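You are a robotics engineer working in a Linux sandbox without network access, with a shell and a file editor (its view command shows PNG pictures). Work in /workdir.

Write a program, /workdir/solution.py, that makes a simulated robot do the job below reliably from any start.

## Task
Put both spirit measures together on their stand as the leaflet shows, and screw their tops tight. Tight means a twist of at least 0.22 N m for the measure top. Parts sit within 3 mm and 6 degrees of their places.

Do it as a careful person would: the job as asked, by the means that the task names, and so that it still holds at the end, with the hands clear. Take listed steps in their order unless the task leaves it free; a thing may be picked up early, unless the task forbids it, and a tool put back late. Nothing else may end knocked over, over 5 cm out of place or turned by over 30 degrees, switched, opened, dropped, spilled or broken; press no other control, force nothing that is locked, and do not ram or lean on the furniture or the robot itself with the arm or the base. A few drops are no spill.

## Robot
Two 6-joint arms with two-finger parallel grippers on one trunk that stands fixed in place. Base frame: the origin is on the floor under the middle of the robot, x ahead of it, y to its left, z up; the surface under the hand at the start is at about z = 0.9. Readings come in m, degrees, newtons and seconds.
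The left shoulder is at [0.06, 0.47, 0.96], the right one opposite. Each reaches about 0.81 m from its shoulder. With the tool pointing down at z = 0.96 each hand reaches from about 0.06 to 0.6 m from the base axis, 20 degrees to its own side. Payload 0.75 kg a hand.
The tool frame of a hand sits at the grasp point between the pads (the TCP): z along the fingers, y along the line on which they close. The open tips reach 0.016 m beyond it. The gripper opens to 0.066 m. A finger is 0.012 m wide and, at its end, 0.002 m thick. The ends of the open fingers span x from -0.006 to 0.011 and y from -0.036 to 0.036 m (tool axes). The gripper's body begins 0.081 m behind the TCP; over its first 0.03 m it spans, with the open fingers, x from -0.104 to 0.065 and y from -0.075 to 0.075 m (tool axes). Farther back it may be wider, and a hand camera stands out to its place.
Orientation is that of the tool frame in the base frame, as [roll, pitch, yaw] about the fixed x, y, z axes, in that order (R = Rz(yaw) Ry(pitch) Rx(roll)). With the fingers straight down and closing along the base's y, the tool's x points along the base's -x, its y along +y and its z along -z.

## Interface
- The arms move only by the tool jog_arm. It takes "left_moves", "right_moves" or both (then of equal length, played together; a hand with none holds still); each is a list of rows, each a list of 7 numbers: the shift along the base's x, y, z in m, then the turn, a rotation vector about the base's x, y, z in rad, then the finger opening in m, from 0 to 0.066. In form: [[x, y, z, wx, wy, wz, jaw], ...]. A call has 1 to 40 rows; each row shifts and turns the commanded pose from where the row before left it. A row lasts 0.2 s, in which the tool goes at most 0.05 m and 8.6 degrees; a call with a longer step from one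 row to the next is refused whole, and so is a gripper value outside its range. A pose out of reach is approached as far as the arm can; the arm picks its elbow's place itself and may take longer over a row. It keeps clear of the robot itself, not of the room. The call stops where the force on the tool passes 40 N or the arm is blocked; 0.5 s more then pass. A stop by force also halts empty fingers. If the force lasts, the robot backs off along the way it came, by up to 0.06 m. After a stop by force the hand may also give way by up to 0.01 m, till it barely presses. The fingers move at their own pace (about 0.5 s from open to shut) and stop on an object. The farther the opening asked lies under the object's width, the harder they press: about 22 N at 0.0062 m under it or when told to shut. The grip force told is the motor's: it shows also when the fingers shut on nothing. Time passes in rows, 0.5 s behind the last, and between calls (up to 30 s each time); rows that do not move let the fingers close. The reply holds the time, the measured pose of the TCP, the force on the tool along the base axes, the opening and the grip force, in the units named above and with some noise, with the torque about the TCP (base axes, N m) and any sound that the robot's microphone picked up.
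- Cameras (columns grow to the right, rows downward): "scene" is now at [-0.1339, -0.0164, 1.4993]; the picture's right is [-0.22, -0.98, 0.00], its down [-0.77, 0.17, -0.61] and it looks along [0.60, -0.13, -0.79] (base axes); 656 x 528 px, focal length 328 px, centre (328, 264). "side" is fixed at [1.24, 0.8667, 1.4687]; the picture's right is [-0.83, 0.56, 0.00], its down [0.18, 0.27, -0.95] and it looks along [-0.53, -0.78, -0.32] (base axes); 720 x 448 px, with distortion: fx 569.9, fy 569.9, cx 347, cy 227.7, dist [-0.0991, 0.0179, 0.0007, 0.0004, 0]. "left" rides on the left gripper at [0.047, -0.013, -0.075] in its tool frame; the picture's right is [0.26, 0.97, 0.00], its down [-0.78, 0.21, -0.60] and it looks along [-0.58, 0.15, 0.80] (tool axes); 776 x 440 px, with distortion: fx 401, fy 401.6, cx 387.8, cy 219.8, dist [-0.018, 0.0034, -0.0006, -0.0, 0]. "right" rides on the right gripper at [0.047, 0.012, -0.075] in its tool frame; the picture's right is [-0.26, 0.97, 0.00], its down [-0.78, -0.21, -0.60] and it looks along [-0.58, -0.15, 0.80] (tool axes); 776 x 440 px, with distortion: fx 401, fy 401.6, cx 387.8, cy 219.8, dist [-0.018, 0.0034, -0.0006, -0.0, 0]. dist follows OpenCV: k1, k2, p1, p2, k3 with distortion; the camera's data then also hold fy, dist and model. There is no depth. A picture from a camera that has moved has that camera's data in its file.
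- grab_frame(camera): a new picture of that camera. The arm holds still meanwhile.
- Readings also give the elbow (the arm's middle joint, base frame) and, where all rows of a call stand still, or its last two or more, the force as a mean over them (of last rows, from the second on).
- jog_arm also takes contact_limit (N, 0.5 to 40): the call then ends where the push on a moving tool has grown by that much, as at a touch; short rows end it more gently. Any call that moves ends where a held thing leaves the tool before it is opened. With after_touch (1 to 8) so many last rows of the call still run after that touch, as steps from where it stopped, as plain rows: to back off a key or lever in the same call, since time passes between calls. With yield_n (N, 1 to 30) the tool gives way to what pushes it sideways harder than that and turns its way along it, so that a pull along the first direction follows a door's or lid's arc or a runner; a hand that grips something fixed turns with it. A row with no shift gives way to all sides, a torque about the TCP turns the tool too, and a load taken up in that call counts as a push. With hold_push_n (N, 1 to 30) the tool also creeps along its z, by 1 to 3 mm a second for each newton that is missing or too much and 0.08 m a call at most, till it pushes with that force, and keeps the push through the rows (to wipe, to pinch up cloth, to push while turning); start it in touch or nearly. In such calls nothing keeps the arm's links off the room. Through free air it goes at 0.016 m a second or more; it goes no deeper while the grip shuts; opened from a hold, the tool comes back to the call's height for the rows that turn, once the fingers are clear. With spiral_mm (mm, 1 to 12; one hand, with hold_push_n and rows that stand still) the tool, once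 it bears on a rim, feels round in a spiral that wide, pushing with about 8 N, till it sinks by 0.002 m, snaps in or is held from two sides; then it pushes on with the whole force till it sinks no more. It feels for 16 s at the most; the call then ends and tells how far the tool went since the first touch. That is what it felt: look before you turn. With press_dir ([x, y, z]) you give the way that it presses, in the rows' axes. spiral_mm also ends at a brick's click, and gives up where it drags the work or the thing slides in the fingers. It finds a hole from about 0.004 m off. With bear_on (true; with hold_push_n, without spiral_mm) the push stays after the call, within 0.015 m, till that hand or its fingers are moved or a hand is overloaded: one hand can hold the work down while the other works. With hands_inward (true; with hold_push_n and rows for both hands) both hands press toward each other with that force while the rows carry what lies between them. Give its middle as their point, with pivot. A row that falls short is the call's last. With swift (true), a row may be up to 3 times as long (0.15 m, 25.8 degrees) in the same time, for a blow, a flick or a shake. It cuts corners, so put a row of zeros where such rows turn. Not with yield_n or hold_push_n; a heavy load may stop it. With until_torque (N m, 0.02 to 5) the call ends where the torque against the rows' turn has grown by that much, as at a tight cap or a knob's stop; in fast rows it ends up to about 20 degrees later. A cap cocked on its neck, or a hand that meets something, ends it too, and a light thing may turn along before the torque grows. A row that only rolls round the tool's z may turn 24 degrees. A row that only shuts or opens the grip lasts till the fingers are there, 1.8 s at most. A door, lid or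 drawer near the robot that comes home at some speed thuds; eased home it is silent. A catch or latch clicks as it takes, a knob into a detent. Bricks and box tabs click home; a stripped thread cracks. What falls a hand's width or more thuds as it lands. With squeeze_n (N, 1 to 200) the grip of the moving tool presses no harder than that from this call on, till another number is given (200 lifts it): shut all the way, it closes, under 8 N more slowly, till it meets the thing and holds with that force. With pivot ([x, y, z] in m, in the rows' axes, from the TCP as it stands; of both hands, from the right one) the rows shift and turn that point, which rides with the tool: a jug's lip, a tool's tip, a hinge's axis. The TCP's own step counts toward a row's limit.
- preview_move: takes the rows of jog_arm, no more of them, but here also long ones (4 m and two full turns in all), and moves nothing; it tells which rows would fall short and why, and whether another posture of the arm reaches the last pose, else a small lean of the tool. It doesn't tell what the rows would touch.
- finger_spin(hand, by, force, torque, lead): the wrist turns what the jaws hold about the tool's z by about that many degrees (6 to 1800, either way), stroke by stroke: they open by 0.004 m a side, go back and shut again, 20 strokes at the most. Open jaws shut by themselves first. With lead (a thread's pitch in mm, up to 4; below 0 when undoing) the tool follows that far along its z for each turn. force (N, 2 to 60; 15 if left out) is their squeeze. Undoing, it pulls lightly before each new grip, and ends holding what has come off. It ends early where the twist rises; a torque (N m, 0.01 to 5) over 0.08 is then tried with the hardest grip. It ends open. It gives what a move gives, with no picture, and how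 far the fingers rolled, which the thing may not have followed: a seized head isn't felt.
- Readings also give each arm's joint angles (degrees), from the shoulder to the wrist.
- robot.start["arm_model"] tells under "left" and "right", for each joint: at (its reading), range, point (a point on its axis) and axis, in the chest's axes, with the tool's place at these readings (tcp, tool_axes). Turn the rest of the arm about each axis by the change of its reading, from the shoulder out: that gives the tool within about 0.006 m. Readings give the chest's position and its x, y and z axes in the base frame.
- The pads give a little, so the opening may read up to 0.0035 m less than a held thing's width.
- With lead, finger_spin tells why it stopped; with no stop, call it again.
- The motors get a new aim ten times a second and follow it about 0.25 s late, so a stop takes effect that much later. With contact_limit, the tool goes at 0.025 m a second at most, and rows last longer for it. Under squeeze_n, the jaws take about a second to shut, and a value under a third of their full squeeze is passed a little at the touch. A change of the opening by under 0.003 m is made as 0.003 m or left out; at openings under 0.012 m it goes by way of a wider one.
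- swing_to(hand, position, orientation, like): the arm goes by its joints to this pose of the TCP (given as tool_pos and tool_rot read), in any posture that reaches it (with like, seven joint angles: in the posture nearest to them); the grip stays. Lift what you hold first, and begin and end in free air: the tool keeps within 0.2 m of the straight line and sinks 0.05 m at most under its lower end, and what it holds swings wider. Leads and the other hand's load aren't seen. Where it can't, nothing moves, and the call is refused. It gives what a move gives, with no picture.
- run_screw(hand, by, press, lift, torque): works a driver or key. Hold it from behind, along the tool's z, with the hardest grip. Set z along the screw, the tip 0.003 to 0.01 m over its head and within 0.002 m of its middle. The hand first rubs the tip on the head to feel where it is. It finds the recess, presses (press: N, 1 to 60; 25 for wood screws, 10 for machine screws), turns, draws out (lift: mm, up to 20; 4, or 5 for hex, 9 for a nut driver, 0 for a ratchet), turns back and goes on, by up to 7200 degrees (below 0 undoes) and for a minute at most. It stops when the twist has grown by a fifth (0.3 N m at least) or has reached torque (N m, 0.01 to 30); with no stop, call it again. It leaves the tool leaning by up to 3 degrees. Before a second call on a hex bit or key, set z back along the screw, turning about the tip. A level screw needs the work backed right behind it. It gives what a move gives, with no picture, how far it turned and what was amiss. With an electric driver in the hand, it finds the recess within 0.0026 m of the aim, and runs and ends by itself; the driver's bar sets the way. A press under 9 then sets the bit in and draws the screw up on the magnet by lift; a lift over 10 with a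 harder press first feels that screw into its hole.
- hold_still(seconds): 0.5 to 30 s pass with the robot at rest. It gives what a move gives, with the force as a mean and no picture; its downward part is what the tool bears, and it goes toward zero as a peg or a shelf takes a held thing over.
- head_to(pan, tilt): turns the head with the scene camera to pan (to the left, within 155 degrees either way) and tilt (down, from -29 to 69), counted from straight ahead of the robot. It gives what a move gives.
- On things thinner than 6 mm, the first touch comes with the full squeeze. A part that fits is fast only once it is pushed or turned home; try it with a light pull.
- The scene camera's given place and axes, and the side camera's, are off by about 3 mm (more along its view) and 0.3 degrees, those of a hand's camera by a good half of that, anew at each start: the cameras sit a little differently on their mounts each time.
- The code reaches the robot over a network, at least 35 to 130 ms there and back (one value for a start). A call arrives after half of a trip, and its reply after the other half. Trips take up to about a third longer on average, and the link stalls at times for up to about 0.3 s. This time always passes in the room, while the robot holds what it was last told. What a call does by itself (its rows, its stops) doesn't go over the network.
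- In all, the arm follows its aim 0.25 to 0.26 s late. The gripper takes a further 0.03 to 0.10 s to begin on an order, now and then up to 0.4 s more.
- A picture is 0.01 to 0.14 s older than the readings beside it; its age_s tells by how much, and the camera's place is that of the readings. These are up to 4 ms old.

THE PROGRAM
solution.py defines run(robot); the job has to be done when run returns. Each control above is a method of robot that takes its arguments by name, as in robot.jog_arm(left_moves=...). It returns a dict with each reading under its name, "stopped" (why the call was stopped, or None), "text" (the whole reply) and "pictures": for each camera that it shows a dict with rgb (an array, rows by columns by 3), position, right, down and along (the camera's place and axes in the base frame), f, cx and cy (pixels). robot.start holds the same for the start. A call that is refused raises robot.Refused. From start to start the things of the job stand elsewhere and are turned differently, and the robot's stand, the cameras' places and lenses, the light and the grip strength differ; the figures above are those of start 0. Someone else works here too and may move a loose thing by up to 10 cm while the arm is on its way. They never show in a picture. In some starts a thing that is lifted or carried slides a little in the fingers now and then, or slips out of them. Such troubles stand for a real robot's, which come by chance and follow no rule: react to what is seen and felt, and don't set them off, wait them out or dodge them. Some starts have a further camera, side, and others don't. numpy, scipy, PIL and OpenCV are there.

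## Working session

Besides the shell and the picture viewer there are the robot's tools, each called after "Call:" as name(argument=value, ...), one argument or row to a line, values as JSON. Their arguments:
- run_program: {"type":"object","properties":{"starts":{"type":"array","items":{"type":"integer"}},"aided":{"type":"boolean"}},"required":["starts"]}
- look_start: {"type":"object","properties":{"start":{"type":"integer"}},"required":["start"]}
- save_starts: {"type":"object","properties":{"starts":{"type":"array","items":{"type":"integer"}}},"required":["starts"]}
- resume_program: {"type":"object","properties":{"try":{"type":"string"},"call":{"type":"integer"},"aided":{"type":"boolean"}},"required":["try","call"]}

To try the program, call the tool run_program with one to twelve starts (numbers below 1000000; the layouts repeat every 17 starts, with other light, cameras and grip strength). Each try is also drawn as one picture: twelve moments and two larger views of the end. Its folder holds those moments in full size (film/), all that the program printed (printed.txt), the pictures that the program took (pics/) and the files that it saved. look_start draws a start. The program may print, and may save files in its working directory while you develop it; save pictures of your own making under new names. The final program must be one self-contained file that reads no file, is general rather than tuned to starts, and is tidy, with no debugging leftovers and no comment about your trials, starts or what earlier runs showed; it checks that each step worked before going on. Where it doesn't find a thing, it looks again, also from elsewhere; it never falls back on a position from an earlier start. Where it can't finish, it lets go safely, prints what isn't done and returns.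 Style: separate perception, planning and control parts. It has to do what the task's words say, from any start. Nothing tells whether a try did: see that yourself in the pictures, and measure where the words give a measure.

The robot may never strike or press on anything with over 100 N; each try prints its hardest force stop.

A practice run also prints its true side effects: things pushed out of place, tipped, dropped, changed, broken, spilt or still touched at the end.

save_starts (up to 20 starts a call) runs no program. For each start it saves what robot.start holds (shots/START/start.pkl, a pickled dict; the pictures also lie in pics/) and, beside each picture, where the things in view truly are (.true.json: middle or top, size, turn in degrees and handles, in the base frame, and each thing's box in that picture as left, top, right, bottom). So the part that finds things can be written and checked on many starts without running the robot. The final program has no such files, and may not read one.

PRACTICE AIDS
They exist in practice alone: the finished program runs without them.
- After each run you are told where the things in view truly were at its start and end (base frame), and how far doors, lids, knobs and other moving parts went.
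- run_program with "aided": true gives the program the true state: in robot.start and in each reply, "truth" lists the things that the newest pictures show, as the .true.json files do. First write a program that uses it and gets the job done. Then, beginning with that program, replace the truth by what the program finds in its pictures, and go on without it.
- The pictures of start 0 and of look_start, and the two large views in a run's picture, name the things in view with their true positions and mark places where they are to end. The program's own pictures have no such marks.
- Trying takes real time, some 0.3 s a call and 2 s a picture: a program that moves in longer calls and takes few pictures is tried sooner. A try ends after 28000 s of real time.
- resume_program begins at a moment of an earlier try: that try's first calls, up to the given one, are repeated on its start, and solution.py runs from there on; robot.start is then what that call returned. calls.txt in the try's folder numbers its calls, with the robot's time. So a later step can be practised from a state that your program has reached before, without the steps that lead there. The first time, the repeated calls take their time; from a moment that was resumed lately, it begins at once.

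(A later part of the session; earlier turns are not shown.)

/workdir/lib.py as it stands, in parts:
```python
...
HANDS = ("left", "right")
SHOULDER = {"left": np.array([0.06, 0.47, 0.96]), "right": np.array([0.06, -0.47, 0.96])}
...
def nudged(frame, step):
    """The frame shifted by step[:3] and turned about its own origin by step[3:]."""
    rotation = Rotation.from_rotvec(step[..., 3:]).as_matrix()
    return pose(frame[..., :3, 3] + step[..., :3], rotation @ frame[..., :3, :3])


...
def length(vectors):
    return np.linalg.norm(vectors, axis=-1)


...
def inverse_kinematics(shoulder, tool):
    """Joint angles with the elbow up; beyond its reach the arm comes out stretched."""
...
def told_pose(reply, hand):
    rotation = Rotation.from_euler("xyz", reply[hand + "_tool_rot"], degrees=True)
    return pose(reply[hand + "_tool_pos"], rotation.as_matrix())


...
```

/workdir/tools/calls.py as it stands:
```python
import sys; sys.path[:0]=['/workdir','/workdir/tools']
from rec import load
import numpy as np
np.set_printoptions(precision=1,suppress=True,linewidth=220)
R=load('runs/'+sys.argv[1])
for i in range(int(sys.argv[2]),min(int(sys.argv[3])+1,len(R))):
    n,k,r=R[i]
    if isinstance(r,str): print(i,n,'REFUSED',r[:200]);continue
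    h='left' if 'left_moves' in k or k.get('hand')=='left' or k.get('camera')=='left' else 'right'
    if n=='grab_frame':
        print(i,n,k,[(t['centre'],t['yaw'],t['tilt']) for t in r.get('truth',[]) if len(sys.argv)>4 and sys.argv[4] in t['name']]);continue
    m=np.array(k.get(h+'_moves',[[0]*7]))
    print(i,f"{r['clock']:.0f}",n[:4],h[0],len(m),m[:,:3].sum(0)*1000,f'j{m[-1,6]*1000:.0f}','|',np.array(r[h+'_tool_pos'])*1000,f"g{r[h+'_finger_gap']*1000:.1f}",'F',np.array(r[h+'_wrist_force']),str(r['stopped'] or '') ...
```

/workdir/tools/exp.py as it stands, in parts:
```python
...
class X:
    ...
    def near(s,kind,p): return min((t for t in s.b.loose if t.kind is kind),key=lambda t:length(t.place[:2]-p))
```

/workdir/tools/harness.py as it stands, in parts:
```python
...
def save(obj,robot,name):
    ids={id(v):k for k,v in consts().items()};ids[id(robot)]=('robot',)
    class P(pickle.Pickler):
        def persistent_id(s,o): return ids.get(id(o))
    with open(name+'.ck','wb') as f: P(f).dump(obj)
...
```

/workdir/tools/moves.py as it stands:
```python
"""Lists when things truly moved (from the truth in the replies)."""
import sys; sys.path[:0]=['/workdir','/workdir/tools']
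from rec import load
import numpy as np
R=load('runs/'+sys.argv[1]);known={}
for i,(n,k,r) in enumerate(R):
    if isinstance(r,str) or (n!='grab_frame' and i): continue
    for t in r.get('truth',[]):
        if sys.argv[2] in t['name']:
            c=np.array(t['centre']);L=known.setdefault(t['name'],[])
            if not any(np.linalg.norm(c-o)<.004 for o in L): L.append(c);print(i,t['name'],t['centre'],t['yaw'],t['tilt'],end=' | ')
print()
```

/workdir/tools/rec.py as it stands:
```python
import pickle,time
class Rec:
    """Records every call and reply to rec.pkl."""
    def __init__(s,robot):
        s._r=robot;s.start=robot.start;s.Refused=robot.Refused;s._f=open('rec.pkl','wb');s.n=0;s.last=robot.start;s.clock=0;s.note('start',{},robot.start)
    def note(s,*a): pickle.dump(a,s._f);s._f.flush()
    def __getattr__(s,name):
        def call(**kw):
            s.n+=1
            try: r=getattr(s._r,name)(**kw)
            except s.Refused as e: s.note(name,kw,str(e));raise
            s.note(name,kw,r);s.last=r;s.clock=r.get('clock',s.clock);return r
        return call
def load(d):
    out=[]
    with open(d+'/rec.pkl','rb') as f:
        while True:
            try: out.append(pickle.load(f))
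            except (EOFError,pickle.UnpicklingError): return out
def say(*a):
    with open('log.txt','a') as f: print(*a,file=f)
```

```bash
cd /workdir
cat > /tmp/se.py <<'E'
import sys,glob,pickle; sys.path[:0]=['/workdir','/workdir/tools']
from rec import load
from lib import *
out=[]
for d in sorted(glob.glob('runs/028_*')):
    R=load(d);C={h:told_pose(R[0][2],h) for h in HANDS};Q={h:inverse_kinematics(SHOULDER[h],C[h]) for h in HANDS}
    for i,(n,k,r) in enumerate(R[1:],1):
        if isinstance(r,str) or n=='grab_frame': continue
        for h in HANDS:
            if h+'_moves' in k or k.get('hand')==h:
                c0=inverse_kinematics(SHOULDER[h],C[h]);m=np.array(k.get(h+'_moves',np.zeros((1,7))))
                for row in m: C[h]=nudged(C[h],row[:6])
                q=inverse_kinematics(SHOULDER[h],told_pose(r,h));c1=inverse_kinematics(SHOULDER[h],C[h])
                if r['stopped'] or 'hold_push_n' in k or n!='jog_arm': C[h]=told_pose(r,h)
                else: out.append((int(d[-3:]),h=='right',i,len(m),length(m[:,:3].sum(0)),*c0,*c1,*Q[h],*q,r[h+'_grasp_force']))
                Q[h]=q
    if d.endswith('102'): print([R[i][2]['right_grasp_force'] for i in range(309,315)])
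np.save('/tmp/se.npy',np.array(out))
E
python3 /tmp/se.py; cat > /tmp/se2.py <<'E'
import numpy as np,cv2
A=np.load('/tmp/se.npy');c0,c1,q0,q1=[A[:,5+6*k:11+6*k]*1e3 for k in range(4)]
s=(A[:,3]==2)&(A[:,4]>3e-4)&(A[:,4]<.008);print(s.sum())
ims=[]
for j in (0,1,2,3,4):
    im=np.full((330,330,3),255,np.uint8);P=lambda x,y:(int(165+x*6),int(165-y*6))
    for v in range(-25,26,5): cv2.line(im,P(v,-27),P(v,27),(230,)*3 if v else (0,0,0));cv2.line(im,P(-27,v),P(27,v),(230,)*3 if v else (0,0,0))
    cv2.line(im,P(-27,-27),P(27,27),(0,200,0))
    e=c1[:,j]-q0[:,j]
    for st in np.unique(A[:,0]):
      for h in (0,1):
        m=(A[:,0]==st)&(A[:,1]==h)
        if not m.any(): continue
        off=np.median((c1-q1)[m,j]) if j>2 or j==0 else 0
        col=tuple(int(x) for x in np.random.default_rng(int(st)).integers(0,220,3))
        for x,y in zip((e-off)[m&s] if j>2 or j==0 else (c1-c0)[m&s,j],(q1-q0)[m&s,j]): cv2.circle(im,P(x,y),1,col,-1)
    cv2.putText(im,str(j),(5,20),0,.6,(0,0,0));ims.append(im)
cv2.imwrite('/workdir/view/m.png',np.hstack(ims))
E
python3 /tmp/se2.py
```

```text
Traceback (most recent call last):
  File "/tmp/se.py", line 17, in <module>
    if d.endswith('102'): print([R[i][2]['right_grasp_force'] for i in range(309,315)])
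                                 ~~~~~~~^^^^^^^^^^^^^^^^^^^^^
KeyError: 'right_grasp_force'
Traceback (most recent call last):
  File "/tmp/se2.py", line 2, in <module>
    A=np.load('/tmp/se.npy');c0,c1,q0,q1=[A[:,5+6*k:11+6*k]*1e3 for k in range(4)]
FileNotFoundError: [Errno 2] No such file or directory: '/tmp/se.npy'
```

View /workdir/view/m.png

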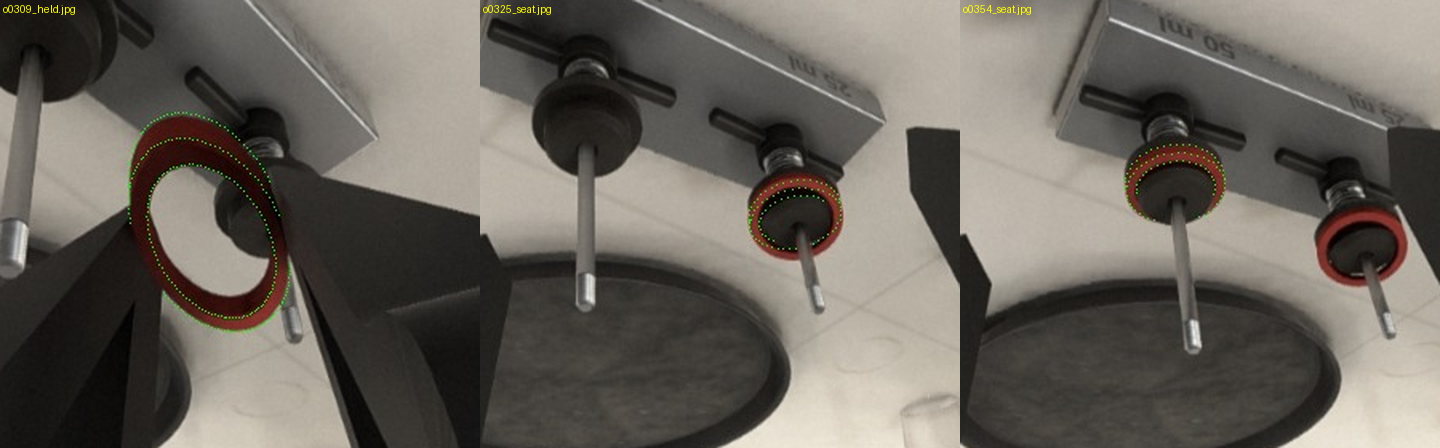

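```bash
cd /workdir; sed -i 's/range(309,315)/range(310,315)/' /tmp/se.py; python3 /tmp/se.py && python3 /tmp/se2.py
```

```text
[17.3, 22.8, 22.9, 23.0, 22.5]
180
```

View /workdir/view/m.png

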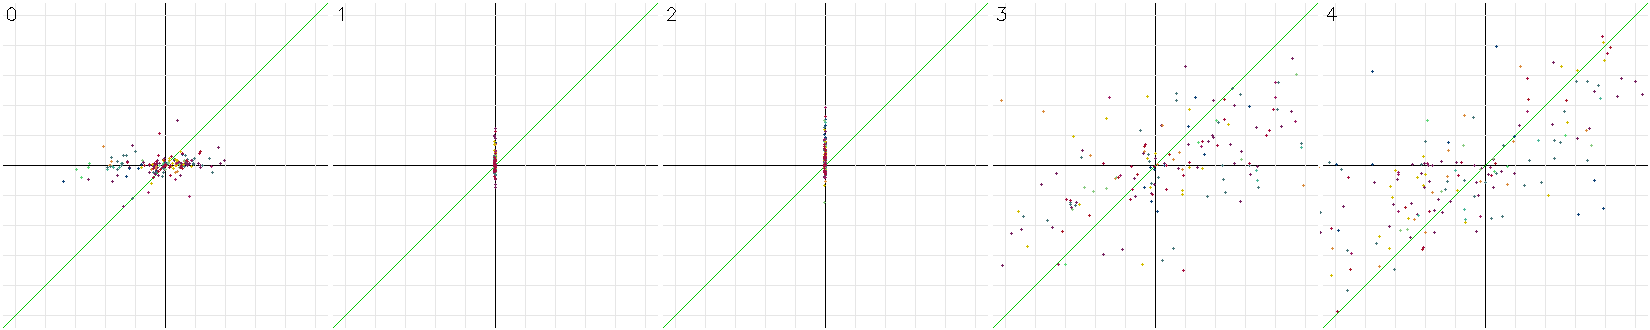

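```bash
cd /workdir; cat > /tmp/se2.py <<'E'
import numpy as np,cv2
np.set_printoptions(precision=1,suppress=True,linewidth=200)
A=np.load('/tmp/se.npy');c0,c1,q0,q1=[A[:,5+6*k:11+6*k]*1e3 for k in range(4)]
s=(A[:,3]==2)&(A[:,4]>3e-4)&(A[:,4]<.008);dc,dq=c1-c0,q1-q0
ims=[]
for j in (3,4):
    im=np.full((400,500,3),255,np.uint8);P=lambda x,y:(int(250+x*7),int(200-y*7))
    for v in range(-35,36,5): cv2.line(im,P(v,-37),P(v,37),(230,)*3 if v else (0,0,0));cv2.line(im,P(-37,v),P(37,v),(230,)*3 if v else (0,0,0))
    cv2.line(im,P(-27,-27),P(27,27),(0,200,0))
    for i in np.nonzero(s)[0]:
        col=(0,0,0) if not s[i-1] else (0,0,255) if dc[i,j]*dc[i-1,j]<0 else (255,0,0)
        cv2.circle(im,P(dc[i,j],dq[i,j]),2,col,-1)
    ims.append(im)
    for name,m in (('first',s&~np.roll(s,1)),('rev',s&np.roll(s,1)&(dc[:,j]*np.roll(dc[:,j],1)<0)),('same',s&np.roll(s,1)&(dc[:,j]*np.roll(dc[:,j],1)>0))):
        m=m&(abs(dc[:,j])>3);print(j,name,m.sum(),np.percentile(((dc-dq)*np.sign(dc))[m,j],[10,25,50,75,90]))
print('others move',dq[s][:,:3].std(0))
cv2.imwrite('/workdir/view/m.png',np.hstack(ims))
E
python3 /tmp/se2.py; grep -h '  rim' runs/028_*/log.txt | sed 's/[][]/ /g' | awk '{d=sqrt($5*$5+$6*$6); printf "%.1f ", d}'
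```

```text
3 first 76 [-3.4  0.5  3.2  5.9 10.9]
3 rev 29 [0.9 2.4 4.  5.  7.7]
3 same 36 [-6.6 -1.3  0.2  1.8  5.9]
4 first 81 [-3.1  0.6  4.1  7.3 11.8]
4 rev 44 [ 0.1  1.9  6.8 11.4 13.4]
4 same 27 [-6.4 -2.7  1.7  4.5  6.7]
others move [1.5 1.5 2.2]
0.2 0.5 0.5 1.8 0.6 0.5 0.5 0.6 0.1 0.4 2.0 2.8 0.3 0.5 0.4 0.4 0.3 0.6 1.8 0.7 0.6 0.6 0.5 0.7 0.5 0.7 2.1 1.0 1.2 0.2 0.6 0.3 1.8 1.1 0.7 0.3 0.9 0.7 0.8 0.5 0.6 0.4 1.0 3.4 0.5 0.3 0.9 0.9 2.1 0.5 
```

View /workdir/view/m.png

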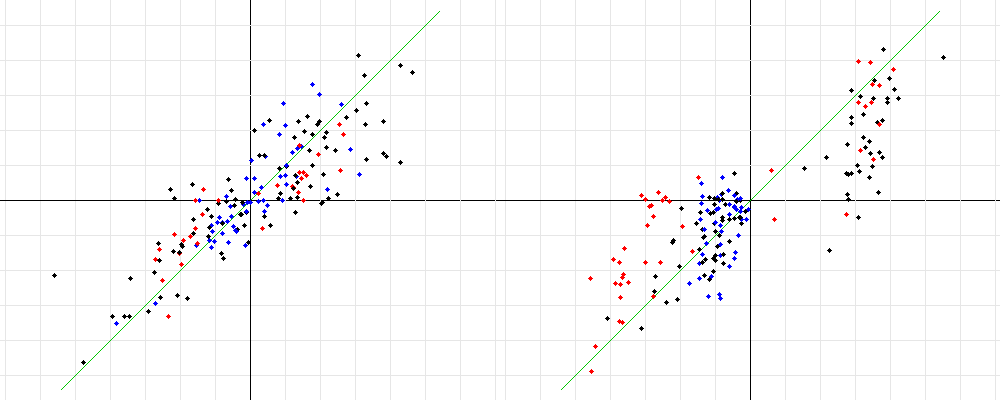

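```bash
cd /workdir; cat > tools/jumps.py <<'E'
"""Things on the table that truly moved while no hand was close to them."""
import sys,glob; sys.path[:0]=['/workdir','/workdir/tools']
from rec import load
import numpy as np
for d in sorted(glob.glob('runs/'+sys.argv[1]+'*')):
    R=load(d);known={};near=[];out=[]
    for i,(n,k,r) in enumerate(R):
        if isinstance(r,str): continue
        for h in ('left','right'):
            if h+'_tool_pos' in r: near.append((i,np.array(r[h+'_tool_pos']),r[h+'_finger_gap']))
        for t in r.get('truth',[]):
            c=np.array(t['centre']);L=known.setdefault(t['name'],[]);new=not any(np.linalg.norm(c-o)<.006 for o in L)
            if new:
                L.append(c)
                if len(L)>(1 if 'stand' in t['name'] or 'chamber' in t['name'] or 'rest' in t['name'] else 2) and c[2]<.94+.04*('stand' in t['name']) and (t['tilt']>12 and 'stand' not in t['name'] or all(np.linalg.norm((p-c)[:2])>(.08 if 'stand' in t['name'] else .03) or p[2]>.98 for j,p,g in near[-14:])):
                    out.append(f"{i} {t['name']} {t['centre']} T{t['tilt']} moved>={min(np.linalg.norm(c-o) for o in L[:-1])*1000:.0f}")
    print(d[5:],out[:8])
E
python3 tools/jumps.py 028; grep -h '  held' runs/028_*/log.txt | sed 's/[][]/ /g' | awk '{d=sqrt($6*$6+$7*$7+$8*$8); t=sqrt($9*$9+$10*$10); if (d>2.5||t>4) print}' | tr -s ' '; grep -c '  held' runs/028_*/log.txt | awk -F: '{s+=$2} END{print s}'
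```

```text
028_start102 ['304 seal ring [0.437, -0.447, 0.915] T0 moved>=9']
028_start103 ['127 push bar [0.336, -0.054, 0.928] T0 moved>=31']
028_start104 ['65 valve body [0.327, -0.226, 0.913] T0 moved>=13']
028_start105 ['214 push bar [0.539, 0.037, 0.928] T0 moved>=10']
028_start106 ['106 push bar [0.345, -0.056, 0.928] T0 moved>=50']
028_start107 []
028_start108 ['77 push bar [0.379, 0.104, 0.928] T0 moved>=14', '126 push bar [0.341, -0.061, 0.928] T0 moved>=79', '132 short chamber [0.365, 0.202, 0.921] T0 moved>=92', '134 short chamber [0.368, 0.182, 0.921] T0 moved>=20']
028_start109 ['75 push bar [0.37, -0.032, 0.928] T0 moved>=75', '99 push bar [0.353, -0.059, 0.928] T0 moved>=32']
028_start110 ['132 push bar [0.375, -0.073, 0.928] T0 moved>=28']
028_start111 ['88 push bar [0.365, 0.02, 0.928] T0 moved>=62', '146 push bar [0.346, -0.014, 0.928] T0 moved>=39', '159 push bar [0.326, -0.05, 0.928] T0 moved>=41']
028_start112 ['92 push bar [0.321, 0.002, 0.928] T0 moved>=83']
028_start113 ['37 plunger [0.307, 0.113, 0.91] T0 moved>=89', '74 spring [0.299, -0.305, 0.911] T13 moved>=36', '215 spring [0.38, -0.157, 0.013] T87 moved>=897', '216 spring [0.398, -0.151, 0.009] T90 moved>=19']
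 119 262 held 0.66 0.69 1.4 0.3 1. -1. -4.4 -0. gap 18.3
 136 291 held 0.54 0.56 1.9 -1.1 1.3 -1. -1.2 -0.7 gap 23.2
 175 361 held 0.47 0.51 1.7 -1. 1.8 0.5 0.2 -3.8 gap 23.2
 180 395 held 0.62 0.71 4.7 -0.4 -2.9 0.1 -1. 0. gap 17.8
 203 438 held 0.67 0.70 0.3 -0. 0. 0.9 -4.2 0.1 gap 18.3
 68 175 held 0.64 0.72 -1.7 -0.2 2.3 -1.4 -2.7 -0.1 gap 23.0
 96 235 held 0.57 0.68 -1.8 0.1 1.8 -0.5 0.8 0. gap 42.4
 156 357 held 0.48 0.57 -2.7 0.2 0.9 0.2 1.2 0. gap 39.4
 202 432 held 0.54 0.58 0.1 0.1 0.2 -0.1 4.3 0.1 gap 18.4
 204 437 held 0.49 0.58 3.5 -0. -1.2 -0.4 2.2 0.1 gap 18.4
 93 213 held 0.58 0.59 -0.2 0.5 -0.3 -2. -3.6 0.2 gap 23.2
 103 230 held 0.57 0.56 1.8 -0.3 2. -0.5 -0.5 0. gap 13.3
 71 183 held 0.74 0.76 2.3 0.1 1.6 -0.5 0.7 -0. gap 18.1
 73 189 held 0.70 0.79 0.9 -0. 0.3 -0.5 -11. -0.1 gap 18.1
 181 393 held 0.71 0.75 1.7 0.1 1.1 -0.2 -5.8 -0.1 gap 17.8
 210 440 held 0.50 0.59 2.9 -0.1 0.3 -0.4 -3.4 0.1 gap 18.2
162
```

```bash
cd /workdir; cat > /tmp/ch.py <<'E'
import sys,glob; sys.path[:0]=['/workdir','/workdir/tools']
from rec import load
import numpy as np
np.set_printoptions(precision=0,suppress=True,linewidth=220)
for d,name,a,b in (('108','short chamber',0,150),('113','plunger',0,60)):
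    R=load('runs/028_start'+d);P={};last=None
    for i in range(a,b):
        n,k,r=R[i]
        for h in('left','right'):
            if h+'_tool_pos' in r: P[h]=np.array(r[h+'_tool_pos'])*1000
        T=sorted(t['centre'] for t in r.get('truth',[]) if t['name']==name)
        if T and (T!=last and (d=='108' or i>28)): print(d,i,n[:4],T,P['left'],P['right']);last=T
        elif T and d=='108': seen=i
E
python3 /tmp/ch.py | tail -22; python3 tools/calls.py 028_start108 128 136 chamber | cut -c1-150; python3 tools/calls.py 028_start113 35 39 plung| cut -c1-150
```

```text
108 0 star [[0.29, 0.256, 0.921]] [ 277.   86. 1119.] [ 268. -111. 1119.]
108 132 jog_ [[0.365, 0.202, 0.921]] [328. 281. 992.] [ 260. -466. 1154.]
108 134 jog_ [[0.368, 0.182, 0.921]] [416. 207. 938.] [ 259. -466. 1154.]
108 135 jog_ [[0.367, 0.18, 0.921]] [423. 208. 927.] [ 260. -466. 1155.]
113 29 grab [[0.32, 0.025, 0.91], [0.405, 0.283, 0.91]] [ 265.  468. 1149.] [ 244. -504. 1114.]
113 37 jog_ [[0.307, 0.113, 0.91], [0.405, 0.283, 0.91]] [302. -66. 942.] [ 259. -478. 1154.]
128 284 jog_ r 8 [-31.2 -36.3  54.4] j30 | [ 310.  -217.5 1014.1] g29.7 F [-0.5  0.6 -4.3] 
129 287 jog_ r 9 [-57.6 -12.8  94.6] j66 | [ 254.4 -229.  1111.3] g65.6 F [ 0.6  1.1 -4.2] 
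130 grab_frame {'camera': 'right'} [([0.29, 0.256, 0.921], 81.0, 0), ([0.442, -0.269, 0.934], -151.0, 0)]
131 293 jog_ r 14 [   4.2 -237.2   37.2] j66 | [ 259.4 -465.6 1152.7] g65.6 F [ 1.1  0.5 -4.1] 
132 297 jog_ l 18 [  69.4 -200.  -162.9] j66 | [327.9 280.6 991.9] g65.9 F [-0.4  0.2  3.5] 
133 grab_frame {'camera': 'left'} [([0.365, 0.202, 0.921], 79.0, 0), ([0.442, -0.269, 0.934], -151.0, 0)]
134 300 jog_ l 8 [ 92.  -76.  -46.3] j46 | [416.2 207.  938.1] g45.9 F [-4.6  4.   0.1] 
135 301 jog_ l 4 [  2.3   6.2 -17.9] j46 | [422.7 208.1 927.1] g45.9 F [-0.4 -1.1  3.5] 
136 303 jog_ l 5 [-3.8 -1.1 -8.3] j46 | [419.8 208.9 918.7] g45.9 F [-0.8  0.8  8.3] 
35 120 jog_ l 13 [  22.9 -139.8 -113.5] j66 | [295.5  25.2 992. ] g66.0 F [-2.8  5.5 -0.4] 
36 grab_frame {'camera': 'left'} [([0.32, 0.025, 0.91], -49.0, 0), ([0.405, 0.283, 0.91], -117.0, 0)]
37 122 jog_ l 7 [  4.2 -90.4 -49.5] j46 | [301.7 -65.6 941.9] g46.0 F [-2.7  6.7  0. ] 
38 124 jog_ l 4 [ -3.    2.6 -21.1] j46 | [300.6 -65.7 925.8] g46.0 F [ 1.  -0.9  2.1] 
39 125 jog_ l 5 [ 0.2  0.4 -6.7] j46 | [300.3 -65.9 919.3] g45.8 F [-0.1  1.1  4.5] 
```

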